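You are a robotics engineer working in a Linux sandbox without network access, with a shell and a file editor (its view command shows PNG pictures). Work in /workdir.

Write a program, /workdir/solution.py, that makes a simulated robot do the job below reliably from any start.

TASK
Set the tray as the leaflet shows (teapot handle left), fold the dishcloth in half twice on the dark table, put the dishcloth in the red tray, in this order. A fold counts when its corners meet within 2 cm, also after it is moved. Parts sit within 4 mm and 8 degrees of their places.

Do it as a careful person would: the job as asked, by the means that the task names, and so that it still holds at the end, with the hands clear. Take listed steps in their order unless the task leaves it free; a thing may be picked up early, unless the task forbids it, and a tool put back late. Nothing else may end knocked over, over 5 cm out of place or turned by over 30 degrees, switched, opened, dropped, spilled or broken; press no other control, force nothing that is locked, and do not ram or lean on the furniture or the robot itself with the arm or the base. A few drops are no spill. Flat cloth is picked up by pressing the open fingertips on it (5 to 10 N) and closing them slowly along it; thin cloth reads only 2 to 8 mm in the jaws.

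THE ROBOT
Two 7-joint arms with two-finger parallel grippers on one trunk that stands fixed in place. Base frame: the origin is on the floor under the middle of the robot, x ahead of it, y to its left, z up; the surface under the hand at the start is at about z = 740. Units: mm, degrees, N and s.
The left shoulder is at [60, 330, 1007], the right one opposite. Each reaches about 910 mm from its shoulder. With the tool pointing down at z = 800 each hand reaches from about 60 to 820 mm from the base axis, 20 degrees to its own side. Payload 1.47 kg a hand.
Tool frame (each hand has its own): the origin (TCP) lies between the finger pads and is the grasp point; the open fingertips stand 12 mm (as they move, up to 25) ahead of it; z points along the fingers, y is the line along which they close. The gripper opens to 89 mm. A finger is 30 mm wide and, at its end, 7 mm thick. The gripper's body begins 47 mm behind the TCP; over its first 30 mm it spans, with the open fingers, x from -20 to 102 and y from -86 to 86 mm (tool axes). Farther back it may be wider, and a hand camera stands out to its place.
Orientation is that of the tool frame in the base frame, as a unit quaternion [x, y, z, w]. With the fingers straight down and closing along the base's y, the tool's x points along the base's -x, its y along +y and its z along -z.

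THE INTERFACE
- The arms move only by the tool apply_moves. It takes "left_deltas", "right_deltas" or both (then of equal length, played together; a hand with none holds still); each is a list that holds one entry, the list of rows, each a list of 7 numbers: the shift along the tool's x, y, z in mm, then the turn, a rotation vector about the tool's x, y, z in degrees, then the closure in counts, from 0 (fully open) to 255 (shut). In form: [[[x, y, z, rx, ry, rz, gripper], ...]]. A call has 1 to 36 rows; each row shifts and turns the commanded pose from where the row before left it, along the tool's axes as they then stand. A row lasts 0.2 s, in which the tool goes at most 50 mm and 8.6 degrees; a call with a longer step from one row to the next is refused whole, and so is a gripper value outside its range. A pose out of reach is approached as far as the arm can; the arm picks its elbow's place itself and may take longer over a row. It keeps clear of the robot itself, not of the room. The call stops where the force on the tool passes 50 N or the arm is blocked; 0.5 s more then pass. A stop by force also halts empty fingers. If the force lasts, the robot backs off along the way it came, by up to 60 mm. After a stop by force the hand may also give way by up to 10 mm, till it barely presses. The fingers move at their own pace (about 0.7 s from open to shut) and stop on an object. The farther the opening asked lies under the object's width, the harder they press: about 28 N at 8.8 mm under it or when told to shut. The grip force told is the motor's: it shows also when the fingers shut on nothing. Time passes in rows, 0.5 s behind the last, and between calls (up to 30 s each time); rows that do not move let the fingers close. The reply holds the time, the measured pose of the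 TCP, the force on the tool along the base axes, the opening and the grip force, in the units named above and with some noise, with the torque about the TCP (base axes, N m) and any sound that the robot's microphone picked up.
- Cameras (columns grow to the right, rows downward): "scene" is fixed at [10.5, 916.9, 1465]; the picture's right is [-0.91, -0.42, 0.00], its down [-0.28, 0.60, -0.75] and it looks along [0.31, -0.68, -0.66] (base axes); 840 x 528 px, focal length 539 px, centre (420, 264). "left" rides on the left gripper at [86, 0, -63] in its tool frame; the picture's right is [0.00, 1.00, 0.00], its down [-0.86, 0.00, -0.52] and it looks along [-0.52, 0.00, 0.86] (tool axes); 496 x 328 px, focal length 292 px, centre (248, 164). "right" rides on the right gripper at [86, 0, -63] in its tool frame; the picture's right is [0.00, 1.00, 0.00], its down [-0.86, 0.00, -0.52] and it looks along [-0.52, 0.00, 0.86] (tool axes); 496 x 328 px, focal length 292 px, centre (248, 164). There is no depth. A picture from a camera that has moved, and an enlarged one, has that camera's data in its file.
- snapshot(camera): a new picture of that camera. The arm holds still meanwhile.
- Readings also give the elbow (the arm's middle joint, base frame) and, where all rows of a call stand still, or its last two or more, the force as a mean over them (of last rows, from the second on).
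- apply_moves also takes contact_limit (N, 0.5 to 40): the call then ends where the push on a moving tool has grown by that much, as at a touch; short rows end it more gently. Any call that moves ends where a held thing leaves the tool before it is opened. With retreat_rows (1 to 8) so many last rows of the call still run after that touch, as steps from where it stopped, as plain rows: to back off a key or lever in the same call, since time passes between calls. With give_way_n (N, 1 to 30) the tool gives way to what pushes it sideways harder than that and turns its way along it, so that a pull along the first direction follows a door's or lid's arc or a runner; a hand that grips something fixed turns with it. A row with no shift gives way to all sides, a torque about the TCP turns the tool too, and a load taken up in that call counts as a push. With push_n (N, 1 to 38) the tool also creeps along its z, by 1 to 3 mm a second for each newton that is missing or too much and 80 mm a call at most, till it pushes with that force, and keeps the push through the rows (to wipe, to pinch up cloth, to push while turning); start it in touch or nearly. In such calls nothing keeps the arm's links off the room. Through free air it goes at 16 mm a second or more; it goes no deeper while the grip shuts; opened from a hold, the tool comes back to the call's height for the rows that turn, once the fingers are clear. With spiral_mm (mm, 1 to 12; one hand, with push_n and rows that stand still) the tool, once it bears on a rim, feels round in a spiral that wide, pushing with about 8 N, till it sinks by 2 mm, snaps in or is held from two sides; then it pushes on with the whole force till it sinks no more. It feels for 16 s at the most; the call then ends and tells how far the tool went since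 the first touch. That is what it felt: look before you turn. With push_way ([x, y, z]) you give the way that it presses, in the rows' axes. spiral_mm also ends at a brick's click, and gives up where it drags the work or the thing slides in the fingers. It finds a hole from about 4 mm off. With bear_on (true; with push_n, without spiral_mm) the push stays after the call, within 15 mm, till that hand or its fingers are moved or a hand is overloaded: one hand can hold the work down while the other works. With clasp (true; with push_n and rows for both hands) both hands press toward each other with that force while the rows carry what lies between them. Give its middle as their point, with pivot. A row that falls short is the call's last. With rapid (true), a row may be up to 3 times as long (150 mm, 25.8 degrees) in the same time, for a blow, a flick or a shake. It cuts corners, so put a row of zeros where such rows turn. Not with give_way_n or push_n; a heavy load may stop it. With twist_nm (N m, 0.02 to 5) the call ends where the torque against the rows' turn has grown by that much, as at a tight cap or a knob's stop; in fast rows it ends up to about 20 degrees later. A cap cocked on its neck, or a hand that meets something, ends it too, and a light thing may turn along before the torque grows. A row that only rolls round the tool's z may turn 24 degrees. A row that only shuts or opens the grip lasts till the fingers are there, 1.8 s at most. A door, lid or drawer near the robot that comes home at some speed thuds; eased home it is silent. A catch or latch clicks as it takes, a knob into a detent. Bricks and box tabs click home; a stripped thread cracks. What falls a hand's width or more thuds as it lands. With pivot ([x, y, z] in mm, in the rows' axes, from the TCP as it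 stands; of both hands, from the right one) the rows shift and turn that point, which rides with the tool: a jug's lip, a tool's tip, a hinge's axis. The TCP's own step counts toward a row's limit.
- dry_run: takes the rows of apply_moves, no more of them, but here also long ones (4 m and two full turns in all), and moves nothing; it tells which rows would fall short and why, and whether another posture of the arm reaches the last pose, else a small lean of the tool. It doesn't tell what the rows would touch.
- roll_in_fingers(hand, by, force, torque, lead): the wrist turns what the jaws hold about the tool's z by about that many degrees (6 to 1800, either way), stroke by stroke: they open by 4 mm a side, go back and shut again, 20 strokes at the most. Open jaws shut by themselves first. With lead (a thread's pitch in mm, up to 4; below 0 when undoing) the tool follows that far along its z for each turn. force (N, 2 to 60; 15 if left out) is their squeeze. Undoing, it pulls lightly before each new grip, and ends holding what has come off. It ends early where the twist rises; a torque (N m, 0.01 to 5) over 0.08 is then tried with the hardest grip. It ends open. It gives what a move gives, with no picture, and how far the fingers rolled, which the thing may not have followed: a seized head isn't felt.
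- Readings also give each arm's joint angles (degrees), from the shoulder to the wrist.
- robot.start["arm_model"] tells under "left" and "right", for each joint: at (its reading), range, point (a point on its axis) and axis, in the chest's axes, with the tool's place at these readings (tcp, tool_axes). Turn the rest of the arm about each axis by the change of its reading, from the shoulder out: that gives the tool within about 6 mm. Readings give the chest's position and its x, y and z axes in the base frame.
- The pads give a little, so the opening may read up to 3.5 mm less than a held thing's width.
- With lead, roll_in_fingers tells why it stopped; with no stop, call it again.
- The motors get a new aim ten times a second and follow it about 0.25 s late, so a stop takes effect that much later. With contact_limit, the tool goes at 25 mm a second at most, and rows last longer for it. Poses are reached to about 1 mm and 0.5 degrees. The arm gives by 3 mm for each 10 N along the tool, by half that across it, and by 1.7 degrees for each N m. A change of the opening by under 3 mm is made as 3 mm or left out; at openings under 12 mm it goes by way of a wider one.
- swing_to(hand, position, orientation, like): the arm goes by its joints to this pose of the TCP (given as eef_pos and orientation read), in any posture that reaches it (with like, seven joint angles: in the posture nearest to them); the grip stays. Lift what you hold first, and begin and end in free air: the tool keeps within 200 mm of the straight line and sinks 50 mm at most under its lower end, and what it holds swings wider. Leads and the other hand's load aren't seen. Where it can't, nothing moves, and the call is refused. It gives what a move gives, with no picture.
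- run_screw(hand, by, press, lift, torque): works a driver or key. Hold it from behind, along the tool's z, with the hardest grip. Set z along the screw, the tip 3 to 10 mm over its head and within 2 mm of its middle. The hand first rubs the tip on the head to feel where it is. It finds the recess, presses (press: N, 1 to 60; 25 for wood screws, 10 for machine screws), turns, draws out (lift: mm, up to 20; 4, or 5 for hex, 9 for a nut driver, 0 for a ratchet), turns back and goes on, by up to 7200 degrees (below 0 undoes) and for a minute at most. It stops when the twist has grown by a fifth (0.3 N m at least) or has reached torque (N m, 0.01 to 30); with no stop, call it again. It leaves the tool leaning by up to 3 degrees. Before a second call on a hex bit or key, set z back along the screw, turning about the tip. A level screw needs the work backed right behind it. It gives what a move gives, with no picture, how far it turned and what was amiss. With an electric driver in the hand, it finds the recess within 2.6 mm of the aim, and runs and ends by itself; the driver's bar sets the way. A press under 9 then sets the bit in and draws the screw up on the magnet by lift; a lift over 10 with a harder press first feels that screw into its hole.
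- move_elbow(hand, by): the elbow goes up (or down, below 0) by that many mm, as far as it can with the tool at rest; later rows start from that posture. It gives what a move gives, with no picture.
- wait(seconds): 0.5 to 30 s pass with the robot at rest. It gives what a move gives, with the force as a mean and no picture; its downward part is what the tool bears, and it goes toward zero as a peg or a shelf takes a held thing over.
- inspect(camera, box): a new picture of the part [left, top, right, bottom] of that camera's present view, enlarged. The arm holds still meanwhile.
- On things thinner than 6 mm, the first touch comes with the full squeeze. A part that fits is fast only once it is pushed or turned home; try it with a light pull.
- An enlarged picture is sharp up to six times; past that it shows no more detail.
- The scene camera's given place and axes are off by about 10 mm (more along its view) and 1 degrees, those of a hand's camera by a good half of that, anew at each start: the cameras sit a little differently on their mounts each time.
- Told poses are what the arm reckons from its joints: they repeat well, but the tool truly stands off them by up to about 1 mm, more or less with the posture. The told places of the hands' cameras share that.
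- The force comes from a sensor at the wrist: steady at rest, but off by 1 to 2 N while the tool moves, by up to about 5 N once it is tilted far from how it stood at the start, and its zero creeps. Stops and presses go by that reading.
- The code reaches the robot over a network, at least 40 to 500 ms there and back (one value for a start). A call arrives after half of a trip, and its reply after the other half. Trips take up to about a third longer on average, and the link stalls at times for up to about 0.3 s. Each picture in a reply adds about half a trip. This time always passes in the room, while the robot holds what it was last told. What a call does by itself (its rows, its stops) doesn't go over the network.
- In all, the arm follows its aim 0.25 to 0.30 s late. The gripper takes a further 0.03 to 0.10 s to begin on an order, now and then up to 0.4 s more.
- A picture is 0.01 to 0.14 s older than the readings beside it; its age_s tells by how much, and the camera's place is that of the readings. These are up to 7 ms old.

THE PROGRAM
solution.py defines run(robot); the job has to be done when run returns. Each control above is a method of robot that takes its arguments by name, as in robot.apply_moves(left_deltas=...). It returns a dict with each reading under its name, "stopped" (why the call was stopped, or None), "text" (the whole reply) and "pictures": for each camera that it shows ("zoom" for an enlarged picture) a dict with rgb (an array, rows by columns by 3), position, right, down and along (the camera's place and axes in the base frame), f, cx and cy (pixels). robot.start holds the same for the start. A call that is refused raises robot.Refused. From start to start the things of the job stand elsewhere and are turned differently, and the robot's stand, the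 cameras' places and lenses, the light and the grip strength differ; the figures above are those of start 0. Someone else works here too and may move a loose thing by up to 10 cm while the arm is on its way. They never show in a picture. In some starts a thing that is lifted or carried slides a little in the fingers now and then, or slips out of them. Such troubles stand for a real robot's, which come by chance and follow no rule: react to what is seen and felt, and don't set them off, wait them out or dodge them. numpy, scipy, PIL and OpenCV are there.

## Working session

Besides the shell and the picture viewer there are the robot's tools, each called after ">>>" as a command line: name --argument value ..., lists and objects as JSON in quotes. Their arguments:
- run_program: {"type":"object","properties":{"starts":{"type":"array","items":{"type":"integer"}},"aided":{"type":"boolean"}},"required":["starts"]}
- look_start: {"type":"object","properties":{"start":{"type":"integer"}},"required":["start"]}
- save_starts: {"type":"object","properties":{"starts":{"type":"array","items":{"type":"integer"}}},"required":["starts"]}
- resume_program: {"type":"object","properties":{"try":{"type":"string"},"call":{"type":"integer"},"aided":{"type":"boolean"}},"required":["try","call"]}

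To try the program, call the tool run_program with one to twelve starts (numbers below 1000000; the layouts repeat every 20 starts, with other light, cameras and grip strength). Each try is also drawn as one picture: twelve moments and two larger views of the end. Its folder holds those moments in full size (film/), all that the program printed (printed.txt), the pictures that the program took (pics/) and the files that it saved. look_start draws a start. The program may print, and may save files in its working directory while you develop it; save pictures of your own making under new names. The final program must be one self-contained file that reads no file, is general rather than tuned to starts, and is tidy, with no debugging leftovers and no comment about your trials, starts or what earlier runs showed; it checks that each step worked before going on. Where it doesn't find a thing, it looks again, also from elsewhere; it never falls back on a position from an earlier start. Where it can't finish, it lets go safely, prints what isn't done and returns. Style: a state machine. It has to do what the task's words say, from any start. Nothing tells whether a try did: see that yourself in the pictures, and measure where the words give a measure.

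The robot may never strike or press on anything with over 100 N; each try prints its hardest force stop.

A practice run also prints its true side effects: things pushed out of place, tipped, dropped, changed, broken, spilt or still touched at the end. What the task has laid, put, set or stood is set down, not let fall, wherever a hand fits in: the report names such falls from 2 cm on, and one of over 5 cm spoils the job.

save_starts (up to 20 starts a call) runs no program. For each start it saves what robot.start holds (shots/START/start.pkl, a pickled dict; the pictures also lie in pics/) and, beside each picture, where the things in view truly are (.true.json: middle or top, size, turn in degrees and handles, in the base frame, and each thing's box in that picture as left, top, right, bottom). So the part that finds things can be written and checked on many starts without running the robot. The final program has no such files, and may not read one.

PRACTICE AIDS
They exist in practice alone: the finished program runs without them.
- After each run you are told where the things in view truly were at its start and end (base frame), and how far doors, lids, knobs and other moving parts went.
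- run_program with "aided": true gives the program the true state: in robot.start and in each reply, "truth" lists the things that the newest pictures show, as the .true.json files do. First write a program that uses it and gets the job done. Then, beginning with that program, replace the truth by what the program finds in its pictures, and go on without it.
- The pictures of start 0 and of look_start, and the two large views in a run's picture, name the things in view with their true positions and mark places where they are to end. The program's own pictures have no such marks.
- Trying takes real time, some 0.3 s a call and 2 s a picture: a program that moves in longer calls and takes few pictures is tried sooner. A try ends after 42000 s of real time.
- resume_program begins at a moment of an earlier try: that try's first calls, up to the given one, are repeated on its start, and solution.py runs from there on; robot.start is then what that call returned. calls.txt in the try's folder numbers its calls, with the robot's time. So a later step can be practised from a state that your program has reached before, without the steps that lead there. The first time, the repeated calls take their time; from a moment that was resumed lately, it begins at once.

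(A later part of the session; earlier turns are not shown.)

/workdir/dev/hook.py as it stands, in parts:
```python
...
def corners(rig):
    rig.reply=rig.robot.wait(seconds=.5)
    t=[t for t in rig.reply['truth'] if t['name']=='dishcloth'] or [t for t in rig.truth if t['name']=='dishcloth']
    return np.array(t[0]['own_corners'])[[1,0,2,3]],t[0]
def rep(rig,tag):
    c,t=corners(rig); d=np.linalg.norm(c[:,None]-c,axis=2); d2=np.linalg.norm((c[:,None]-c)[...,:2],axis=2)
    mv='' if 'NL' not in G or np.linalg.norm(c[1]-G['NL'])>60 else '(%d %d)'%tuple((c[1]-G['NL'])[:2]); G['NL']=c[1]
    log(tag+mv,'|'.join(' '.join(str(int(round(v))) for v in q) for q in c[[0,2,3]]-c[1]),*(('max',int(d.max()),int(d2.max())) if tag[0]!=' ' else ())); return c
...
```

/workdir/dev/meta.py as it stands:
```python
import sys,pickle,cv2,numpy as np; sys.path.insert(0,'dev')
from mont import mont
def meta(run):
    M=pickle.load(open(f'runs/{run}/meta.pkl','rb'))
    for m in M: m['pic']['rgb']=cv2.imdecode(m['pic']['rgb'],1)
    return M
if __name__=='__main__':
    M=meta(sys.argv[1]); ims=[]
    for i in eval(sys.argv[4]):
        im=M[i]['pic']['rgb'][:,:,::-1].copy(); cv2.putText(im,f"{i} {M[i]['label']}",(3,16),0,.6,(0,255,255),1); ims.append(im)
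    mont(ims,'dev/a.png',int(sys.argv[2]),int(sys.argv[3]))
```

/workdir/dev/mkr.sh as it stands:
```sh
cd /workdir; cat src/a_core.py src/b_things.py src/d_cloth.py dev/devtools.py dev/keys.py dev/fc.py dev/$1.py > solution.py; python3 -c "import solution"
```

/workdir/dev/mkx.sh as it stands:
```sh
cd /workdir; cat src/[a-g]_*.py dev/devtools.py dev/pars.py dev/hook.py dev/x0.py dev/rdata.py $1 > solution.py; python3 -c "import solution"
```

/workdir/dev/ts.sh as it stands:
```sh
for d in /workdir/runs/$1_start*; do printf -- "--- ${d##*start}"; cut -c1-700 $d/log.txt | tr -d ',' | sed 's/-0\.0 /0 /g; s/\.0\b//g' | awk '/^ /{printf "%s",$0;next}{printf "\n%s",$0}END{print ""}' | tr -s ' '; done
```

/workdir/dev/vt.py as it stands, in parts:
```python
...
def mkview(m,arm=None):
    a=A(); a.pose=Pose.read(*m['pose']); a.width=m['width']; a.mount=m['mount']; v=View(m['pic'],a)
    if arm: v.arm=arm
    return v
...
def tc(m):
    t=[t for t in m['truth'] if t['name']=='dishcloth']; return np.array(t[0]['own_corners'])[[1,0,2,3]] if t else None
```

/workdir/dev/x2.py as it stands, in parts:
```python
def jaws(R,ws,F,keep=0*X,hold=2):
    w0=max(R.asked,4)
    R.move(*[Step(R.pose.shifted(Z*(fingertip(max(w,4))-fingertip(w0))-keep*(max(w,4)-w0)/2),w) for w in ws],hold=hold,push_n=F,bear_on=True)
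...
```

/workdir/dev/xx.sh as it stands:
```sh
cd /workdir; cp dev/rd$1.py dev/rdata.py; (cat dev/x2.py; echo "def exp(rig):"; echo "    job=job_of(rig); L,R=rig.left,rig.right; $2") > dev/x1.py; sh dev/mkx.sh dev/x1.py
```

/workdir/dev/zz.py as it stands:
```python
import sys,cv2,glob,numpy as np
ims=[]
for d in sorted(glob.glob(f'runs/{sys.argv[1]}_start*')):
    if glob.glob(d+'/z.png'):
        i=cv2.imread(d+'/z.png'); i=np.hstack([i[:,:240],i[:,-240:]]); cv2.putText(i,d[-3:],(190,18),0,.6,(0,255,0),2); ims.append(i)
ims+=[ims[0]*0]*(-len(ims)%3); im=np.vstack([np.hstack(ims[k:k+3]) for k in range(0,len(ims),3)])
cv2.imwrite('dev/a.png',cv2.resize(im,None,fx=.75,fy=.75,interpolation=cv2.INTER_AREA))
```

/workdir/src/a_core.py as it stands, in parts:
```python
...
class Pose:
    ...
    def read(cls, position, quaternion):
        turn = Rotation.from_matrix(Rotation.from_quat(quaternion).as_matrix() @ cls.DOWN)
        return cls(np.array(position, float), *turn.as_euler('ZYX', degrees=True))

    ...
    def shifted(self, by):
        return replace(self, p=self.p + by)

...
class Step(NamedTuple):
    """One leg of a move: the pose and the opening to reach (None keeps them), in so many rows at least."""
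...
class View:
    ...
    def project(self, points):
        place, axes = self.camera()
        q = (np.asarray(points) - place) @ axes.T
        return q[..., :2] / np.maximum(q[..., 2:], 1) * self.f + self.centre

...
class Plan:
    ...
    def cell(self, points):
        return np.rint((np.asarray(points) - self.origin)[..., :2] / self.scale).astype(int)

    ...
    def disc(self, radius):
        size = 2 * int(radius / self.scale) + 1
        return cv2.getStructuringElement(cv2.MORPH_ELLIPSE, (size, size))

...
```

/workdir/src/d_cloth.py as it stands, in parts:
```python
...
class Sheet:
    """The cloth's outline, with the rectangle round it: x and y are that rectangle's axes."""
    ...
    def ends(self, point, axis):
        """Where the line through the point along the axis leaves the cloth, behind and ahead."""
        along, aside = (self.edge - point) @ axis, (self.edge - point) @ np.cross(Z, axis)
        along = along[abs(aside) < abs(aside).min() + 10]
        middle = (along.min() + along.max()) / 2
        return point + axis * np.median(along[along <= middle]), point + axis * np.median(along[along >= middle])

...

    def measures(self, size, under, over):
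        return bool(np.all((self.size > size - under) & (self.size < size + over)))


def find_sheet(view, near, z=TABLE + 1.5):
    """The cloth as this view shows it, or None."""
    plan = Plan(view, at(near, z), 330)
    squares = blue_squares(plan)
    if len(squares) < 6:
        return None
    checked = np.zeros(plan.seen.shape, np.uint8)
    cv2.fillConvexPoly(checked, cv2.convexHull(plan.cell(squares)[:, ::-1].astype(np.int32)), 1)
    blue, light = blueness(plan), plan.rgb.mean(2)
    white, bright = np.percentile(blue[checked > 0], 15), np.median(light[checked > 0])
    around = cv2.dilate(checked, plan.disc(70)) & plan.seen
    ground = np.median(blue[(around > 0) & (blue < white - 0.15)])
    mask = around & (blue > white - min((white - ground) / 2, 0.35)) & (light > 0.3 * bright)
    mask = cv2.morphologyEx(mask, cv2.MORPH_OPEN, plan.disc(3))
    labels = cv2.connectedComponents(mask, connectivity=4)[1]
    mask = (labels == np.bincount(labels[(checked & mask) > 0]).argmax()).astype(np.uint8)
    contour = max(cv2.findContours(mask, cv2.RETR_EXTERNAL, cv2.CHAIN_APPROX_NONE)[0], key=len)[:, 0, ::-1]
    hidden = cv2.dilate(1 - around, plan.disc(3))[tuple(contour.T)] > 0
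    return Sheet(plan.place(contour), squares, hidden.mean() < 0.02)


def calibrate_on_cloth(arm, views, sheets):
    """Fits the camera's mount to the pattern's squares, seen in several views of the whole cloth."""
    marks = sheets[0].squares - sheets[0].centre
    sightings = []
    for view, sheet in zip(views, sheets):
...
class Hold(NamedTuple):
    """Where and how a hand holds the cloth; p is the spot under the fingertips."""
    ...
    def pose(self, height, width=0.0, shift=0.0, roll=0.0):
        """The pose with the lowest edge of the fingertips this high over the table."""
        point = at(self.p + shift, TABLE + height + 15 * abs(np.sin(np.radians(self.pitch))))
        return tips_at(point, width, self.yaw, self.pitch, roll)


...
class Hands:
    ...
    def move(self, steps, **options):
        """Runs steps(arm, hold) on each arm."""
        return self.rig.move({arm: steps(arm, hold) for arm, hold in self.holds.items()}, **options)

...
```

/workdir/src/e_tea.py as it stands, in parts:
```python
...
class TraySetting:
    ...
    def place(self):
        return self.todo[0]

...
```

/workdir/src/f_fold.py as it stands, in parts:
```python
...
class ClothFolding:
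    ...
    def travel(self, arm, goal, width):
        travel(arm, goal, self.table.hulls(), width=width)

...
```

>>> run_program --starts '[145,146,147,148,149,150,151,152]' --aided true

```text
start 145: the program ran to its end; ended at 354 s after 146 calls; force stops 0; side effects: none; picture: runs/086_start145/film.png
truly, at the start (base frame, mm): clay teapot middle [386.0, 216.0, 772.0], turned -7.0 degrees; tea strainer middle [338.0, 55.0, 758.0], turned 78.0 degrees; teapot lid middle [352.0, -30.0, 756.0], turned 93.0 degrees; green tea caddy middle [577.0, -61.0, 775.0], turned 97.0 degrees; caddy lid middle [438.0, 27.0, 750.0], turned 71.0 degrees; tasting cup middle [504.0, 313.0, 765.0], turned 44.0 degrees; tasting cup middle [345.0, 348.0, 765.0], turned 137.0 degrees; tasting cup middle [607.0, 304.0, 765.0], turned -170.0 degrees; tasting cup middle [635.0, 379.0, 765.0], turned -80.0 degrees; dishcloth middle [478.0, -239.0, 741.0], its own corners [[303.0, -96.0, 741.0], [302.0, -369.0, 741.0], [645.0, -376.0, 741.0], [646.0, -103.0, 742.0]], 100% lying open; dark table top [630.0, -100.0, 740.0], turned -90.0 degrees; towel basket top [500.0, -500.0, 745.0], turned -90.0 degrees; bamboo tea tray middle [585.0, 125.0, 748.0], turned -90.0 degrees
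truly, at the end (base frame, mm): clay teapot middle [386.0, 216.0, 772.0], turned -7.0 degrees; tea strainer middle [335.0, 69.0, 758.0], turned 82.0 degrees; teapot lid middle [350.0, 19.0, 756.0], turned 89.0 degrees; green tea caddy middle [577.0, -61.0, 775.0], turned 97.0 degrees; caddy lid middle [438.0, 27.0, 750.0], turned 71.0 degrees; tasting cup middle [504.0, 313.0, 765.0], turned 44.0 degrees; tasting cup middle [345.0, 348.0, 765.0], turned 137.0 degrees; tasting cup middle [607.0, 304.0, 765.0], turned -170.0 degrees; tasting cup middle [635.0, 379.0, 765.0], turned -80.0 degrees; dishcloth middle [412.0, -57.0, 746.0], its own corners [[338.0, 10.0, 768.0], [365.0, 42.0, 756.0], [355.0, -53.0, 747.0], [344.0, 3.0, 760.0]], 28% lying open; towel basket top [500.0, -500.0, 745.0], turned -90.0 degrees; red tray middle [500.0, -500.0, 755.0], turned -90.0 degrees; red end cap middle [500.0, 685.0, 753.0], turned 90.0 degrees; orange offer flag middle [580.0, 700.0, 773.0], turned -90.0 degrees; red end cap middle [500.0, 740.0, 753.0], turned 90.0 degrees; bamboo tea tray middle [585.0, 125.0, 748.0], turned -90.0 degrees
check_stack: the dishcloth was not seen whole
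assess: the dishcloth was not seen whole
assess: the dishcloth was not seen whole
assess: the dishcloth was not seen whole
assess: the dishcloth was not seen whole
assess: the dishcloth was not seen whole
assess: the dishcloth was not seen whole
Not done: the second fold's corners do not meet; the dishcloth is not in the red tray.

start 146: the program ran to its end; ended at 236 s after 91 calls; force stops 0; side effects: none; picture: runs/086_start146/film.png
truly, at the start (base frame, mm): clay teapot middle [292.0, 293.0, 772.0], turned 0.0 degrees; tea strainer middle [292.0, 444.0, 758.0], turned -4.0 degrees; teapot lid middle [262.0, 75.0, 756.0], turned -103.0 degrees; green tea caddy middle [349.0, 153.0, 775.0], turned 77.0 degrees; caddy lid middle [274.0, 165.0, 750.0], turned 89.0 degrees; tasting cup middle [631.0, 499.0, 765.0], turned -167.0 degrees; tasting cup middle [471.0, 522.0, 765.0], turned 70.0 degrees; tasting cup middle [381.0, 528.0, 765.0], turned -154.0 degrees; tasting cup middle [420.0, 424.0, 765.0], turned 22.0 degrees; dishcloth middle [378.0, -126.0, 741.0], its own corners [[189.0, -3.0, 741.0], [217.0, -274.0, 741.0], [559.0, -244.0, 741.0], [530.0, 28.0, 742.0]], 100% lying open; dark table top [530.0, 0.0, 740.0], turned -90.0 degrees; red end cap middle [400.0, 785.0, 753.0], turned 90.0 degrees; red end cap middle [400.0, 840.0, 753.0], turned 90.0 degrees; orange offer flag middle [480.0, 800.0, 773.0], turned -90.0 degrees; spacer tube middle [430.0, 910.0, 766.0], turned 90.0 degrees; sign post middle [530.0, 900.0, 827.0], turned 90.0 degrees
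truly, at the end (base frame, mm): clay teapot middle [292.0, 293.0, 772.0], turned 0.0 degrees; tea strainer middle [292.0, 444.0, 758.0], turned -4.0 degrees; teapot lid middle [262.0, 75.0, 756.0], turned -103.0 degrees; green tea caddy middle [349.0, 153.0, 775.0], turned 77.0 degrees; caddy lid middle [274.0, 165.0, 750.0], turned 89.0 degrees; tasting cup middle [631.0, 499.0, 765.0], turned -167.0 degrees; tasting cup middle [471.0, 522.0, 765.0], turned 70.0 degrees; tasting cup middle [381.0, 528.0, 765.0], turned -154.0 degrees; tasting cup middle [420.0, 424.0, 765.0], turned 22.0 degrees; dishcloth middle [390.0, -397.0, 750.0], its own corners [[295.0, -349.0, 747.0], [308.0, -319.0, 751.0], [310.0, -348.0, 759.0], [304.0, -351.0, 746.0]], 29% lying open; dark table top [530.0, 0.0, 740.0], turned -90.0 degrees; towel basket top [400.0, -400.0, 745.0], turned -90.0 degrees; red tray middle [400.0, -400.0, 755.0], turned -90.0 degrees; bamboo tea tray middle [485.0, 225.0, 748.0], turned -90.0 degrees; tea tray leaflet middle [701.0, 210.0, 873.0], turned -87.0 degrees
Done.

start 147: the program ran to its end; ended at 246 s after 95 calls; force stops 0; side effects: none; picture: runs/086_start147/film.png
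truly, at the start (base frame, mm): clay teapot middle [389.0, 343.0, 772.0], turned -6.0 degrees; tea strainer middle [338.0, 209.0, 758.0], turned 98.0 degrees; teapot lid middle [331.0, 126.0, 756.0], turned 94.0 degrees; green tea caddy middle [435.0, 199.0, 775.0], turned 83.0 degrees; caddy lid middle [452.0, 122.0, 750.0], turned 83.0 degrees; tasting cup middle [645.0, 489.0, 765.0], turned 62.0 degrees; tasting cup middle [624.0, 588.0, 765.0], turned 146.0 degrees; tasting cup middle [429.0, 483.0, 765.0], turned -67.0 degrees; tasting cup middle [451.0, 575.0, 765.0], turned -150.0 degrees; dishcloth middle [532.0, -86.0, 741.0], its own corners [[365.0, 67.0, 741.0], [349.0, -206.0, 741.0], [691.0, -232.0, 741.0], [707.0, 41.0, 742.0]], 100% lying open; dark table top [630.0, 50.0, 740.0], turned -90.0 degrees; towel basket top [500.0, -350.0, 745.0], turned -90.0 degrees; bamboo tea tray middle [585.0, 275.0, 748.0], turned -90.0 degrees; red tray middle [500.0, -350.0, 755.0], turned -90.0 degrees
truly, at the end (base frame, mm): clay teapot middle [389.0, 343.0, 772.0], turned -6.0 degrees; tea strainer middle [338.0, 209.0, 758.0], turned 98.0 degrees; teapot lid middle [331.0, 126.0, 756.0], turned 94.0 degrees; green tea caddy middle [435.0, 199.0, 775.0], turned 83.0 degrees; caddy lid middle [452.0, 122.0, 750.0], turned 83.0 degrees; tasting cup middle [645.0, 489.0, 765.0], turned 62.0 degrees; tasting cup middle [624.0, 588.0, 765.0], turned 146.0 degrees; tasting cup middle [429.0, 483.0, 765.0], turned -67.0 degrees; tasting cup middle [451.0, 575.0, 765.0], turned -150.0 degrees; dishcloth middle [482.0, -345.0, 750.0], its own corners [[387.0, -301.0, 748.0], [386.0, -296.0, 759.0], [390.0, -315.0, 756.0], [398.0, -304.0, 746.0]], 28% lying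 open; towel basket top [500.0, -350.0, 745.0], turned -90.0 degrees; red tray middle [500.0, -350.0, 755.0], turned -90.0 degrees; bamboo tea tray middle [585.0, 275.0, 748.0], turned -90.0 degrees
Done.

start 148: the program ran to its end; ended at 219 s after 91 calls; force stops 0; side effects: none; picture: runs/086_start148/film.png
truly, at the start (base frame, mm): clay teapot middle [324.0, 327.0, 772.0], turned -3.0 degrees; tea strainer middle [302.0, 192.0, 758.0], turned 75.0 degrees; teapot lid middle [299.0, 106.0, 756.0], turned 96.0 degrees; green tea caddy middle [401.0, 210.0, 775.0], turned 91.0 degrees; caddy lid middle [417.0, 93.0, 750.0], turned -84.0 degrees; tasting cup middle [323.0, 465.0, 765.0], turned 72.0 degrees; tasting cup middle [492.0, 542.0, 765.0], turned -27.0 degrees; tasting cup middle [629.0, 555.0, 765.0], turned 134.0 degrees; tasting cup middle [429.0, 456.0, 765.0], turned -8.0 degrees; dishcloth middle [425.0, -89.0, 741.0], its own corners [[251.0, 56.0, 741.0], [248.0, -217.0, 741.0], [591.0, -227.0, 741.0], [594.0, 47.0, 742.0]], 100% lying open; dark table top [580.0, 50.0, 740.0], turned -90.0 degrees; towel basket top [450.0, -350.0, 745.0], turned -90.0 degrees; bamboo tea tray middle [535.0, 275.0, 748.0], turned -90.0 degrees; tea tray leaflet middle [762.0, 263.0, 873.0], turned -84.0 degrees; red tray middle [450.0, -350.0, 755.0], turned -90.0 degrees
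truly, at the end (base frame, mm): clay teapot middle [324.0, 327.0, 772.0], turned -3.0 degrees; tea strainer middle [302.0, 192.0, 758.0], turned 75.0 degrees; teapot lid middle [299.0, 106.0, 756.0], turned 96.0 degrees; green tea caddy middle [401.0, 210.0, 775.0], turned 91.0 degrees; caddy lid middle [416.0, 98.0, 750.0], turned -87.0 degrees; tasting cup middle [323.0, 465.0, 765.0], turned 72.0 degrees; tasting cup middle [492.0, 542.0, 765.0], turned -27.0 degrees; tasting cup middle [629.0, 555.0, 765.0], turned 134.0 degrees; tasting cup middle [429.0, 456.0, 765.0], turned -8.0 degrees; dishcloth middle [442.0, -344.0, 750.0], its own corners [[353.0, -287.0, 748.0], [360.0, -269.0, 757.0], [363.0, -294.0, 756.0], [362.0, -291.0, 746.0]], 28% lying open; dark table top [580.0, 50.0, 740.0], turned -90.0 degrees; towel basket top [450.0, -350.0, 745.0], turned -90.0 degrees; red tray middle [450.0, -350.0, 755.0], turned -90.0 degrees; bamboo tea tray middle [535.0, 275.0, 748.0], turned -90.0 degrees; tea tray leaflet middle [762.0, 263.0, 873.0], turned -84.0 degrees
Not done: the second fold's corners do not meet.

start 149: the program ran to its end; ended at 318 s after 149 calls; force stops 0; side effects: none; picture: runs/086_start149/film.png
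truly, at the start (base frame, mm): clay teapot middle [340.0, 283.0, 772.0], turned -3.0 degrees; tea strainer middle [321.0, 150.0, 758.0], turned 110.0 degrees; teapot lid middle [314.0, 62.0, 756.0], turned 93.0 degrees; green tea caddy middle [405.0, 152.0, 775.0], turned 87.0 degrees; caddy lid middle [400.0, 65.0, 750.0], turned 94.0 degrees; tasting cup middle [390.0, 400.0, 765.0], turned 94.0 degrees; tasting cup middle [598.0, 442.0, 765.0], turned -101.0 degrees; tasting cup middle [514.0, 423.0, 765.0], turned -13.0 degrees; tasting cup middle [469.0, 545.0, 765.0], turned -31.0 degrees; dishcloth middle [436.0, -135.0, 741.0], its own corners [[254.0, 0.0, 741.0], [266.0, -274.0, 741.0], [609.0, -264.0, 741.0], [597.0, 9.0, 742.0]], 100% lying open; dark table top [580.0, 0.0, 740.0], turned -90.0 degrees; towel basket top [450.0, -400.0, 745.0], turned -90.0 degrees; bamboo tea tray middle [535.0, 225.0, 748.0], turned -90.0 degrees
truly, at the end (base frame, mm): clay teapot middle [340.0, 283.0, 772.0], turned -3.0 degrees; tea strainer middle [321.0, 150.0, 758.0], turned 110.0 degrees; teapot lid middle [314.0, 62.0, 756.0], turned 93.0 degrees; green tea caddy middle [405.0, 152.0, 775.0], turned 87.0 degrees; caddy lid middle [400.0, 65.0, 750.0], turned 94.0 degrees; tasting cup middle [390.0, 400.0, 765.0], turned 94.0 degrees; tasting cup middle [598.0, 442.0, 765.0], turned -101.0 degrees; tasting cup middle [514.0, 423.0, 765.0], turned -13.0 degrees; tasting cup middle [469.0, 545.0, 765.0], turned -31.0 degrees; dishcloth middle [411.0, -35.0, 745.0], its own corners [[327.0, 26.0, 743.0], [330.0, 42.0, 756.0], [339.0, 29.0, 753.0], [335.0, 21.0, 741.0]], 30% lying open; dark table top [580.0, 0.0, 740.0], turned -90.0 degrees; towel basket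 top [450.0, -400.0, 745.0], turned -90.0 degrees; red tray middle [450.0, -400.0, 755.0], turned -90.0 degrees; bamboo tea tray middle [535.0, 225.0, 748.0], turned -90.0 degrees
check_stack: the dishcloth was not seen whole
check_stack: the dishcloth was not seen whole
assess: the dishcloth was not seen whole
assess: the dishcloth was not seen whole
assess: the dishcloth was not seen whole
assess: the dishcloth was not seen whole
assess: the dishcloth was not seen whole
Not done: the second fold's corners do not meet; the dishcloth is not in the red tray.

start 150: the program ran to its end; ended at 209 s after 92 calls; force stops 0; side effects: none; picture: runs/086_start150/film.png
truly, at the start (base frame, mm): clay teapot middle [274.0, 381.0, 772.0], turned -10.0 degrees; tea strainer middle [231.0, 251.0, 758.0], turned 99.0 degrees; teapot lid middle [244.0, 170.0, 756.0], turned 87.0 degrees; green tea caddy middle [549.0, 506.0, 775.0], turned -78.0 degrees; caddy lid middle [341.0, 224.0, 750.0], turned 95.0 degrees; tasting cup middle [314.0, 514.0, 765.0], turned -79.0 degrees; tasting cup middle [650.0, 605.0, 765.0], turned -61.0 degrees; tasting cup middle [459.0, 543.0, 765.0], turned 46.0 degrees; tasting cup middle [344.0, 623.0, 765.0], turned 60.0 degrees; dishcloth middle [428.0, -33.0, 741.0], its own corners [[243.0, 98.0, 741.0], [261.0, -175.0, 741.0], [604.0, -158.0, 741.0], [586.0, 115.0, 742.0]], 100% lying open; dark table top [530.0, 100.0, 740.0], turned -90.0 degrees; bamboo tea tray middle [485.0, 325.0, 748.0], turned -90.0 degrees; tea tray leaflet middle [721.0, 326.0, 873.0], turned -96.0 degrees
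truly, at the end (base frame, mm): clay teapot middle [274.0, 381.0, 772.0], turned -10.0 degrees; tea strainer middle [231.0, 251.0, 758.0], turned 99.0 degrees; teapot lid middle [244.0, 170.0, 756.0], turned 87.0 degrees; green tea caddy middle [549.0, 506.0, 775.0], turned -78.0 degrees; caddy lid middle [341.0, 224.0, 750.0], turned 95.0 degrees; tasting cup middle [314.0, 514.0, 765.0], turned -79.0 degrees; tasting cup middle [650.0, 605.0, 765.0], turned -61.0 degrees; tasting cup middle [459.0, 543.0, 765.0], turned 46.0 degrees; tasting cup middle [344.0, 623.0, 765.0], turned 60.0 degrees; dishcloth middle [393.0, -301.0, 750.0], its own corners [[303.0, -237.0, 748.0], [309.0, -235.0, 756.0], [322.0, -243.0, 758.0], [313.0, -243.0, 746.0]], 27% lying open; towel basket top [400.0, -300.0, 745.0], turned -90.0 degrees; bamboo tea tray middle [485.0, 325.0, 748.0], turned -90.0 degrees; red tray middle [400.0, -300.0, 755.0], turned -90.0 degrees; tea tray leaflet middle [721.0, 326.0, 873.0], turned -96.0 degrees
Done.

start 151: the program ran to its end; ended at 240 s after 91 calls; force stops 0; side effects: none; picture: runs/086_start151/film.png
truly, at the start (base frame, mm): clay teapot middle [415.0, 356.0, 772.0], turned -3.0 degrees; tea strainer middle [331.0, 190.0, 758.0], turned 95.0 degrees; teapot lid middle [345.0, 109.0, 756.0], turned 84.0 degrees; green tea caddy middle [442.0, 223.0, 775.0], turned 100.0 degrees; caddy lid middle [576.0, 94.0, 750.0], turned 160.0 degrees; tasting cup middle [613.0, 477.0, 765.0], turned -10.0 degrees; tasting cup middle [518.0, 539.0, 765.0], turned 153.0 degrees; tasting cup middle [681.0, 586.0, 765.0], turned -40.0 degrees; tasting cup middle [411.0, 516.0, 765.0], turned 85.0 degrees; dishcloth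 middle [469.0, -89.0, 741.0], its own corners [[295.0, 56.0, 741.0], [292.0, -217.0, 741.0], [635.0, -228.0, 741.0], [638.0, 46.0, 742.0]], 100% lying open; dark table top [630.0, 50.0, 740.0], turned -90.0 degrees; towel basket top [500.0, -350.0, 745.0], turned -90.0 degrees; bamboo tea tray middle [585.0, 275.0, 748.0], turned -90.0 degrees; red tray middle [500.0, -350.0, 755.0], turned -90.0 degrees; tea tray leaflet middle [826.0, 205.0, 873.0], turned -78.0 degrees
truly, at the end (base frame, mm): clay teapot middle [415.0, 356.0, 772.0], turned -3.0 degrees; tea strainer middle [331.0, 190.0, 758.0], turned 95.0 degrees; teapot lid middle [344.0, 123.0, 756.0], turned 84.0 degrees; green tea caddy middle [442.0, 223.0, 775.0], turned 100.0 degrees; tasting cup middle [613.0, 477.0, 765.0], turned -10.0 degrees; tasting cup middle [518.0, 539.0, 765.0], turned 153.0 degrees; tasting cup middle [681.0, 586.0, 765.0], turned -40.0 degrees; tasting cup middle [411.0, 516.0, 765.0], turned 85.0 degrees; dishcloth middle [490.0, -348.0, 749.0], its own corners [[399.0, -297.0, 748.0], [410.0, -273.0, 758.0], [407.0, -296.0, 756.0], [411.0, -299.0, 746.0]], 30% lying open; towel basket top [500.0, -350.0, 745.0], turned -90.0 degrees; red tray middle [500.0, -350.0, 755.0], turned -90.0 degrees; bamboo tea tray middle [585.0, 275.0, 748.0], turned -90.0 degrees
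Done.

start 152: the program ran to its end; ended at 197 s after 90 calls; force stops 0; side effects: none; picture: runs/086_start152/film.png
truly, at the start (base frame, mm): clay teapot middle [309.0, 373.0, 772.0], turned -1.0 degrees; tea strainer middle [246.0, 188.0, 758.0], turned 69.0 degrees; teapot lid middle [267.0, 101.0, 756.0], turned 89.0 degrees; green tea caddy middle [342.0, 191.0, 775.0], turned 100.0 degrees; caddy lid middle [350.0, 109.0, 750.0], turned 85.0 degrees; tasting cup middle [265.0, 505.0, 765.0], turned 41.0 degrees; tasting cup middle [435.0, 468.0, 765.0], turned 103.0 degrees; tasting cup middle [454.0, 573.0, 765.0], turned -117.0 degrees; tasting cup middle [639.0, 484.0, 765.0], turned 52.0 degrees; dishcloth middle [370.0, -80.0, 741.0], its own corners [[199.0, 68.0, 741.0], [191.0, -205.0, 741.0], [533.0, -221.0, 741.0], [541.0, 53.0, 742.0]], 100% lying open; dark table top [530.0, 50.0, 740.0], turned -90.0 degrees; towel basket top [400.0, -350.0, 745.0], turned -90.0 degrees; bamboo tea tray middle [485.0, 275.0, 748.0], turned -90.0 degrees; red tray middle [400.0, -350.0, 755.0], turned -90.0 degrees
truly, at the end (base frame, mm): clay teapot middle [309.0, 373.0, 772.0], turned -1.0 degrees; tea strainer middle [246.0, 188.0, 758.0], turned 69.0 degrees; teapot lid middle [267.0, 101.0, 756.0], turned 89.0 degrees; green tea caddy middle [342.0, 191.0, 775.0], turned 100.0 degrees; caddy lid middle [350.0, 131.0, 750.0], turned 85.0 degrees; tasting cup middle [265.0, 505.0, 765.0], turned 41.0 degrees; tasting cup middle [435.0, 468.0, 765.0], turned 103.0 degrees; tasting cup middle [454.0, 573.0, 765.0], turned -117.0 degrees; tasting cup middle [639.0, 484.0, 765.0], turned 52.0 degrees; dishcloth middle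 [388.0, -346.0, 750.0], its own corners [[287.0, -308.0, 747.0], [301.0, -288.0, 756.0], [311.0, -296.0, 758.0], [298.0, -305.0, 746.0]], 28% lying open; dark table top [530.0, 50.0, 740.0], turned -90.0 degrees; towel basket top [400.0, -350.0, 745.0], turned -90.0 degrees; bamboo tea tray middle [485.0, 275.0, 748.0], turned -90.0 degrees; red tray middle [400.0, -350.0, 755.0], turned -90.0 degrees; tea tray leaflet middle [752.0, 202.0, 873.0], turned -87.0 degrees
Done.
```

```bash
cd /workdir && sh dev/ts.sh 086; python3 dev/zz.py 086
```

```text
--- 145
e1 [-8 5 -5 -5] [178 287] w 11.6 3.6 l24/0 r-9 l-7/-6 r? cr [-8 12] down(1 -3) 17 -38 13|31 -81 -19|11 -3 -6 sw1(4 53) 26 -46 23|20 -75 -19|7 -5 -10
TROUBLE check_stack the dishcloth was not seen whole 183 pic 21 12.5 88.4 [178 286.9]
STACK(5 -1) 27 32 -12|17 -63 -21|6 -7 -8 max 95 95 sz 178 287 st -17 13 UNNEAT
TROUBLE assess the dishcloth was not seen whole 210 pic 26 12.5 88.4 [187.9 177.7]
TROUBLE assess the dishcloth was not seen whole 237 pic 31 12.5 88.4 [186.8 178.2]
TROUBLE assess the dishcloth was not seen whole 264 pic 36 12.5 88.4 [185.7 178.3]
TROUBLE assess the dishcloth was not seen whole 290 pic 41 12.5 88.4 [186.4 179.7]
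TROUBLE assess the dishcloth was not seen whole 317 pic 46 12.5 88.4 [188.9 177.4]
TROUBLE assess the dishcloth was not seen whole 344 pic 51 12.5 88.4 [186.8 178.3]
--- 146
e1 [-8 2 -10 4] [179 288] w 5.6 3.9 l6/-6 r-8 l0/0 r-1 cr [-2 12] down(4 -10) 3 -39 15|13 -39 11|10 -3 -2 sw1(-1 0) 10 17 16|18 5 12|10 -3 -1
STACK(0 0) 11 21 8|17 7 8|11 -3 -2 max 26 24 sz 179 151 st -4 15 w 11.5 2.8
_TRAY 13 30 4|15 1 12|9 -2 -1 max 32 32 sz 183 163 st 1 3 
--- 147
e1 [-7 3 -10 5] [179 288] w 8 4 l-1/-6 r-3 l0/0 r-2 cr [2 2] down(4 -3) -1 -46 17|9 -46 13|11 -4 -2 sw1(0 0) 3 8 13|14 -3 12|12 -4 -1
STACK(1 -2) 3 11 9|7 -5 12|12 -3 -1 max 19 16 sz 179 152 st -5 15 w 12 2.4
_TRAY -1 5 11|3 -14 8|11 -3 -2 max 19 19 sz 175 149 st -5 17 
--- 148
e1 [-9 3 -9 6] [177 289] w 6.5 12.8 l6/1 r0 l-1/0 r-3 cr [-2 12] down(4 1) 4 -46 18|15 -46 13|10 -5 -2 sw1(0 0) 7 12 13|17 7 17|10 -5 -2
STACK(0 -1) 8 13 10|12 3 9|10 -5 -1 max 21 18 sz 179 181 st -4 13 UNNEAT w 11.5 2.4
_TRAY 7 18 9|10 -7 8|9 -4 -2 max 25 25 sz 177 160 st -6 23 UNNEAT
--- 149
e1 [-8 5 -8 7] [176 288] w 6.1 4.3 l4/-2 r-6 l0/0 r0 cr [-2 10] down(4 -3) 0 -41 20|10 -42 11|8 -5 -2 sw1(0 1) 2 15 15|14 3 12|8 -6 -2
TROUBLE check_stack the dishcloth was not seen whole 161 pic 21 11.5 88.6 [175.5 288.2]
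STACK(0 -1) 3 16 13|12 3 10|8 -5 -2 max 26 21 sz 176 288 st -10 14 UNNEAT
TROUBLE check_stack the dishcloth was not seen whole 190 pic 27 11.5 88.6 [182 155.2]
STACK(0 0) 3 16 13|12 3 10|8 -5 -2 max 26 21 sz 182 155 st -8 16 
TROUBLE assess the dishcloth was not seen whole 214 pic 32 11.5 88.6 [180.3 155.6]
TROUBLE assess the dishcloth was not seen whole 238 pic 37 11.5 88.6 [180.7 156.7]
TROUBLE assess the dishcloth was not seen whole 261 pic 42 11.5 88.6 [181 155.3]
TROUBLE assess the dishcloth was not seen whole 285 pic 47 11.5 88.6 [180.1 157.1]
TROUBLE assess the dishcloth was not seen whole 309 pic 52 11.5 88.6 [181.2 202.8]
--- 150
e1 [-4 2 -12 2] [179 285] w 8 4.8 l-2/2 r3 l0/0 r-1 cr [-2 2] down(-3 2) 4 -45 20|12 -45 14|12 -2 -2 sw1(-7 -4) 5 4 13|20 -2 10|12 0 -2
STACK(-14 -13) 3 8 10|19 1 11|11 3 -1 max 21 19 sz 177 144 st -14 6 w 11.6 3.6
_TRAY 6 2 8|19 -6 10|10 -6 -2 max 22 19 sz 176 142 st -13 5 
--- 151
e1 [-7 2 -13 3] [182 290] w 5.6 3.6 l7/-5 r-9 l0/0 r-2 cr [-4 11] down(4 -2) 4 -45 17|13 -45 12|12 -3 -2 sw1(-1 0) 9 19 14|16 3 17|13 -3 -2
STACK(1 -1) 17 15 11|17 10 7|12 -3 -2 max 25 22 sz 180 152 st -4 6 w 12 4.4
_TRAY 11 24 10|8 1 8|12 -2 -2 max 28 26 sz 176 163 st 0 -2 
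--- 152
e1 [-8 2 -11 4] [178 286] w 7.5 3.7 l5/0 r-2 l? r-2 cr [-4 13] down(6 3) 6 -46 18|15 -46 14|11 -3 -2 sw1(-3 -3) 7 10 15|18 2 14|11 -2 -2
STACK(1 -2) 16 24 9|27 15 10|12 -1 -1 max 32 30 sz 182 150 st -7 9 w 12.2 4.8
_TRAY 14 20 9|24 12 11|11 3 -1 max 29 26 sz 187 144 st -7 10 
```

View /workdir/dev/a.png

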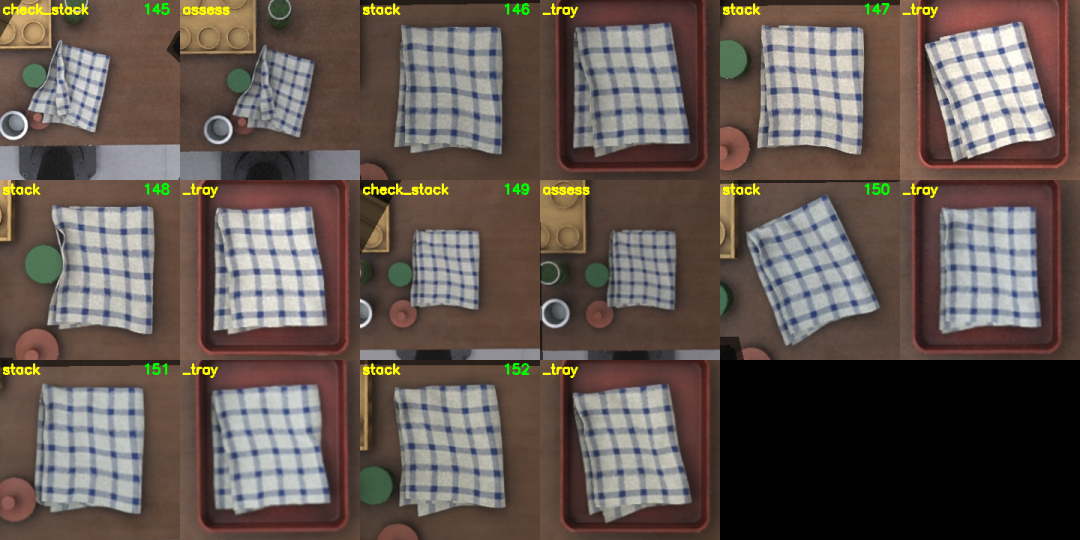

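```bash
cd /workdir && for d in runs/0[56]*_start*; do if grep -q "^e1" $d/log.txt 2>/dev/null && grep -q "^STACK" $d/log.txt; then echo "${d#runs/} L=$(grep -o 'LANDING = [0-9]*' $d/solution.py | cut -d' ' -f3) $(grep -h '^PAR' $d/log.txt) $(grep -m1 '^ down' $d/log.txt | sed 's/([^)]*)//; s/|[^|]*$//') $(grep -m1 '^ sw1' $d/log.txt| sed 's/([^)]*)//; s/|[^|]*$//') $(grep -m1 '^STACK' $d/log.txt| sed 's/([^)]*)//')"; fi; done | sed 's/_start/_/' | tr -s ' '
```

```text
054_131 L=42 PAR False down -8 -65 13|1 -66 7 sw1 -5 -21 7|1 -30 6 STACK -6 -20 6|1 -32 13|12 -5 -2 max 34 32
055_129 L=42 PAR False down -8 -64 12|-1 -64 8 sw1 -5 -16 10|-1 -21 9 STACK -6 -16 8|-2 -24 13|9 -4 -2 max 27 24
055_131 L=42 PAR False down 3 -50 16|8 -50 10 sw1 5 -3 12|6 -10 9 STACK 5 -2 11|7 -11 11|12 -3 -1 max 17 13
055_133 L=42 PAR True down -1 -56 26|5 -72 4 sw1 -1 2 2|5 -35 34 STACK 0 5 0|5 -5 5|13 -4 -2 max 15 15
055_134 L=42 PAR False down -4 -52 16|6 -53 9 sw1 1 -6 9|23 -3 10 STACK 2 -7 10|19 -9 9|11 -3 -2 max 22 21
056_126 L=42 down 0 -48 16|7 -48 10 sw1 7 13 12|12 4 16 STACK 7 14 12|11 5 14|11 -4 -2 max 23 18
056_129 L=42 down -7 -51 20|-6 -69 5 sw1 11 15 10|1 -19 19 STACK 8 19 5|5 -10 11|13 -4 -2 max 29 29
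056_131 L=42 down 1 -48 12|10 -48 8 sw1 9 17 14|13 5 2 STACK 9 24 3|16 15 8|11 -4 -2 max 28 28
056_132 L=42 down 3 -47 13|9 -47 7 sw1 3 16 10|11 2 13 STACK 2 18 7|11 4 11|10 -3 -2 max 24 22
056_134 L=42 down -1 -52 17|3 -52 10 sw1 27 -10 28|12 -51 10 STACK 22 8 13|20 7 15|4 -11 -1 max 29 26
059_135 L=54 PAR True down 3 -50 19|6 -50 13 sw1 4 0 15|4 -10 11 STACK 4 4 9|2 -12 11|11 -3 -1 max 17 16
059_136 L=54 PAR True down 6 -49 16|10 -48 11 sw1 5 -2 12|8 -7 11 STACK 5 0 9|7 -9 14|13 0 -1 max 18 13
062_138 L=54 down 3 -48 19|4 -48 11 sw1 7 -1 13|6 -6 11 STACK 7 0 10|5 -9 13|11 -2 -1 max 16 11
062_140 L=54 down 15 -47 22|19 -45 13 sw1 13 17 16|16 5 12 STACK 15 27 10|14 6 9|9 -4 -2 max 33 31
062_141 L=54 down 3 -47 16|9 -47 12 sw1 6 7 16|10 -4 12 STACK 2 13 8|9 0 11|12 3 -2 max 17 14
062_142 L=54 down 22 -38 27|16 -39 8 sw1 21 21 12|13 5 12 STACK 13 30 8|10 8 13|31 -1 -4 max 37 35
062_143 L=54 down 6 -49 18|9 -50 12 sw1 9 -5 10|7 -10 9 STACK 9 -6 9|8 -13 13|10 -3 -2 max 20 15
062_144 L=54 down 5 -52 19|10 -51 14 sw1 9 -4 14|13 -10 11 STACK 8 -2 9|12 -11 10|11 -4 -1 max 19 16
```

```bash
cd /workdir && cat dev/vt.py; sh dev/ts.sh 062 | sed -n '1,4p' | cut -c1-200; cat > dev/t5.py <<'E'
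exec(open('dev/vt.py').read())
M=meta('062_start137'); I=[i for i,m in enumerate(M) if m['arm']=='right'][5:8]; ims=[]
for i in I:
    v=mkview(M[i]); s=find_sheet(v,tc(M[i]).mean(0)); im=M[i]['pic']['rgb'][:,:,::-1].copy()
    for p in v.project(s.edge).astype(int): cv2.circle(im,tuple(p),0,(0,0,255))
    print(i,s.size.round(),s.whole,len(s.squares)); ims.append(im)
cv2.imwrite('dev/a.png',cv2.resize(np.hstack(ims),None,fx=.8,fy=.8,interpolation=cv2.INTER_AREA))
E
python3 dev/t5.py
```

```text
import sys,time; sys.path.insert(0,'dev')
for f in ('a_core','b_things','c_sight','d_cloth'): exec(open(f'src/{f}.py').read())
from meta import meta
KINDS={'clay teapot':TEAPOT,'tea strainer':STRAINER,'teapot lid':TEAPOT_LID,'green tea caddy':CADDY,'caddy lid':CADDY_LID,'tasting cup':CUP}
class A: pass
def mkview(m,arm=None):
    a=A(); a.pose=Pose.read(*m['pose']); a.width=m['width']; a.mount=m['mount']; v=View(m['pic'],a)
    if arm: v.arm=arm
    return v
def tfoot(t):
    f=at(t['centre'],t['foot_top_z'][0]); return f+turned([12.8,26.7,0],t['yaw']) if t['name']=='clay teapot' else f
def R1(x): return np.round(x,1).tolist()
def tc(m):
    t=[t for t in m['truth'] if t['name']=='dishcloth']; return np.array(t[0]['own_corners'])[[1,0,2,3]] if t else None
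--- 137
TROUBLE grip the caddy is not where it was 162 pic 29 66.8 88.8 [-18.9 -87.7 0 0]
TROUBLE set_down the caddy did not go into its place 318 pic 48 50.1 88.8 [-206.4 97 -31 0]
TROUBLE grip the fingers met something above the cup 546 pic 90 64.7 88.8 [0 1.3 0 0]
117 [409. 316.] False 99
118 [396. 315.] False 99
119 [410. 315.] False 99
```

View /workdir/dev/a.png

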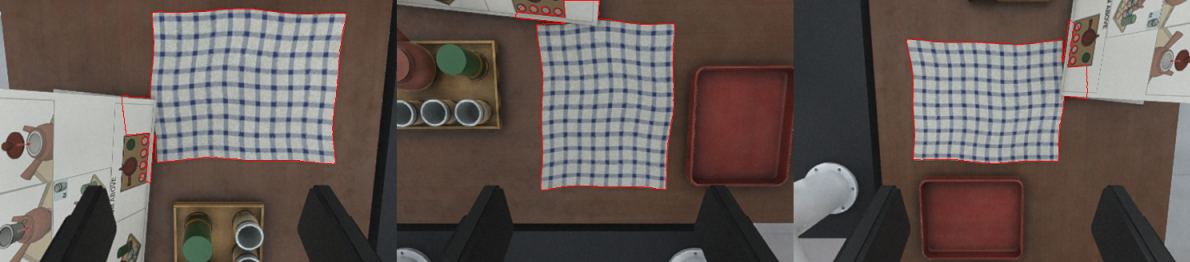

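```bash
cd /workdir && python3 - <<'E'
p='src/d_cloth.py'; s=open(p).read()
s=s.replace('''    def measures(self, size''','''    def trimmed_edge(self):
        """The outline without what merely touches the cloth: each side ends where a good part of it ends."""
        pattern = Sheet(self.squares, self.squares, True)
        axes = np.array([pattern.x, pattern.y])
        reaches = [[(self.ends(square, axis) - pattern.centre) @ axis for axis in axes] for square in self.squares]
        behind, ahead = np.percentile(np.abs(reaches), 25, axis=0).T + 3
        return pattern.centre + np.clip((self.edge - pattern.centre) @ axes.T, -behind, ahead) @ axes

    def measures(self, size''')
s=s.replace('''    hidden = cv2.dilate(1 - around, plan.disc(3))[tuple(contour.T)] > 0
    return Sheet(plan.place(contour), squares, hidden.mean() < 0.02)
''','''    hidden = cv2.dilate(1 - around, plan.disc(3))

    def sheet_with(edge):
        return Sheet(edge, squares, hidden[tuple(np.clip(plan.cell(edge), 0, len(hidden) - 1).T)].mean() < 0.02)

    sheet = sheet_with(plan.place(contour))
    return sheet if sheet.whole else sheet_with(sheet.trimmed_edge())
''')
open(p,'w').write(s)
E
python3 dev/t5.py; tail -qn1 runs/08[45]*/calls.txt; cat >> dev/x2.py <<'E'
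def tap(job,dx,dy,yaw=180,F=10,w=0,w1=None,keep=0*X,rows=10):
    rig=job.rig; R=rig.right; c,_=corners(rig); h=Hold(c[2]+[dx,-dy,0],yaw)
    job.travel(R,h.pose(45,w),w); R.move(h.pose(18,w),pace=8,hold=1); R.move(Step(rows=rows),push_n=F,bear_on=True)
    if w1: jaws(R,w1,F,keep)
    R.move(R.pose.shifted(Z*35),pace=10,hold=1); rep(rig,'T')
E
sh dev/xx.sh 138 "tap(job,10,4); tap(job,12,20,90); tap(job,12,42,180,3,4,(12,20,28,36,42),-Y); tap(job,30,22,90,4,44,(36,28,20,28,36,44)); tap(job,10,2,180,20); top(rig,'d')"
```

```text
117 [344. 272.] True 99
118 [344. 272.] True 99
119 [344. 273.] True 99
269 485.4 s snapshot
298 495.4 s snapshot
```

>>> resume_program --try "084_start138" --call 269 --aided true

```text
start 138: the program ran to its end; ended at 555 s after 37 calls; force stops 0; side effects: none; picture: runs/087_start138/film.png
truly, at the start (base frame, mm): clay teapot middle [393.0, 223.0, 772.0], turned -93.0 degrees; tea strainer middle [355.0, 73.0, 758.0], turned 76.0 degrees; teapot lid middle [366.0, -45.0, 756.0], turned 94.0 degrees; green tea caddy middle [455.0, 119.0, 775.0], turned 0.0 degrees; caddy lid middle [442.0, -32.0, 750.0], turned 90.0 degrees; tasting cup middle [500.0, 327.0, 765.0], turned 2.0 degrees; tasting cup middle [337.0, 438.0, 765.0], turned -24.0 degrees; tasting cup middle [567.0, 440.0, 765.0], turned 68.0 degrees; tasting cup middle [484.0, 415.0, 765.0], turned -104.0 degrees; dishcloth middle [469.0, -234.0, 741.0], its own corners [[301.0, -83.0, 741.0], [287.0, -356.0, 741.0], [630.0, -379.0, 741.0], [643.0, -105.0, 742.0]], 100% lying open; dark table top [630.0, -100.0, 740.0], turned -90.0 degrees; towel basket top [500.0, -500.0, 745.0], turned -90.0 degrees; bamboo tea tray middle [585.0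, 125.0, 748.0], turned -90.0 degrees; red tray middle [500.0, -500.0, 755.0], turned -90.0 degrees; tea tray leaflet middle [824.0, 104.0, 873.0], turned -81.0 degrees
truly, at the end (base frame, mm): clay teapot middle [632.0, 172.0, 780.0], turned -179.0 degrees; tea strainer middle [620.0, 146.0, 796.0], turned 95.0 degrees; teapot lid middle [621.0, 146.0, 823.0], turned 124.0 degrees; green tea caddy middle [626.0, 37.0, 783.0], turned -9.0 degrees; caddy lid middle [626.0, 37.0, 814.0], turned 92.0 degrees; tasting cup middle [533.0, 30.0, 773.0], turned -29.0 degrees; tasting cup middle [533.0, 221.0, 773.0], turned 47.0 degrees; tasting cup middle [533.0, 158.0, 773.0], turned 8.0 degrees; tasting cup middle [533.0, 94.0, 773.0], turned 146.0 degrees; dishcloth middle [497.0, -497.0, 749.0], its own corners [[414.0, -425.0, 748.0], [422.0, -427.0, 753.0], [420.0, -434.0, 753.0], [422.0, -431.0, 746.0]], 28% lying open; dark table top [630.0, -100.0, 740.0], turned -90.0 degrees; towel basket top [500.0, -500.0, 745.0], turned -90.0 degrees; red tray middle [500.0, -500.0, 755.0], turned -90.0 degrees; bamboo tea tray middle [585.0, 125.0, 748.0], turned -90.0 degrees
```

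```bash
cd /workdir && sh dev/xx.sh 144 "tap(job,12,42,180,3,4,(12,20,28,36,42),-Y); tap(job,14,34,180,4,44,(36,28,20,28,36,44),Y); tap(job,12,34); tap(job,12,17); tap(job,30,22,90,4,44,(36,28,20,28,36,44)); top(rig,'d')"
```

```text
(no output)
```

>>> resume_program --try "085_start144" --call 298 --aided true

```text
start 144: the program ran to its end; ended at 562 s after 38 calls; force stops 0; side effects: none; picture: runs/088_start144/film.png
truly, at the start (base frame, mm): clay teapot middle [306.0, 282.0, 772.0], turned 1.0 degrees; tea strainer middle [260.0, 161.0, 758.0], turned 88.0 degrees; teapot lid middle [259.0, 69.0, 756.0], turned 83.0 degrees; green tea caddy middle [342.0, 138.0, 775.0], turned 87.0 degrees; caddy lid middle [339.0, 51.0, 750.0], turned 96.0 degrees; tasting cup middle [383.0, 508.0, 765.0], turned -138.0 degrees; tasting cup middle [430.0, 422.0, 765.0], turned 107.0 degrees; tasting cup middle [284.0, 417.0, 765.0], turned 106.0 degrees; tasting cup middle [510.0, 487.0, 765.0], turned 70.0 degrees; dishcloth middle [372.0, -136.0, 741.0], its own corners [[195.0, 4.0, 741.0], [198.0, -269.0, 741.0], [541.0, -270.0, 741.0], [537.0, 3.0, 742.0]], 100% lying open; dark table top [530.0, 0.0, 740.0], turned -90.0 degrees; bamboo tea tray middle [485.0, 225.0, 748.0], turned -90.0 degrees; tea tray leaflet middle [685.0, 293.0, 873.0], turned -90.0 degrees; red tray middle [400.0, -400.0, 755.0], turned -90.0 degrees
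truly, at the end (base frame, mm): clay teapot middle [533.0, 271.0, 780.0], turned 179.0 degrees; teapot lid middle [520.0, 245.0, 823.0], turned -177.0 degrees; green tea caddy middle [526.0, 137.0, 783.0], turned 48.0 degrees; caddy lid middle [526.0, 137.0, 814.0], turned 126.0 degrees; tasting cup middle [432.0, 320.0, 773.0], turned -78.0 degrees; tasting cup middle [434.0, 129.0, 773.0], turned 67.0 degrees; tasting cup middle [434.0, 193.0, 773.0], turned -14.0 degrees; tasting cup middle [432.0, 257.0, 773.0], turned 1.0 degrees; dishcloth middle [398.0, -399.0, 749.0], its own corners [[317.0, -324.0, 748.0], [330.0, -328.0, 749.0], [326.0, -334.0, 751.0], [325.0, -332.0, 746.0]], 27% lying open; dark table top [530.0, 0.0, 740.0], turned -90.0 degrees; towel basket top [400.0, -400.0, 745.0], turned -90.0 degrees; red tray middle [400.0, -400.0, 755.0], turned -90.0 degrees; bamboo tea tray middle [485.0, 225.0, 748.0], turned -90.0 degrees; tea tray leaflet middle [685.0, 293.0, 873.0], turned -90.0 degrees
```

```bash
cd /workdir && sh dev/ts.sh 087; sh dev/ts.sh 088
```

```text
--- 138
T 9 -3 9|7 -10 10|9 -5 -2 max 15 12
T(0 0) 9 -3 9|8 -9 9|9 -6 -2 max 15 12
T(1 6) 9 -3 9|7 -9 10|9 -6 -2 max 15 11
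T(2 0) 9 -2 4|8 -8 4|8 -6 -2 max 12 11
T(1 0) 8 -2 5|6 -9 5|8 -6 -2 max 11 10
--- 144
T 9 -4 8|8 -14 10|9 -8 -2 max 18 16
T(0 -3) 9 -4 8|7 -10 8|10 -8 -2 max 14 12
T(1 0) 9 -4 8|7 -10 8|9 -8 -2 max 14 12
T(1 0) 9 -4 8|7 -10 8|9 -8 -2 max 14 12
T(2 0) 13 -4 1|9 -10 3|8 -8 -2 max 13 13
```

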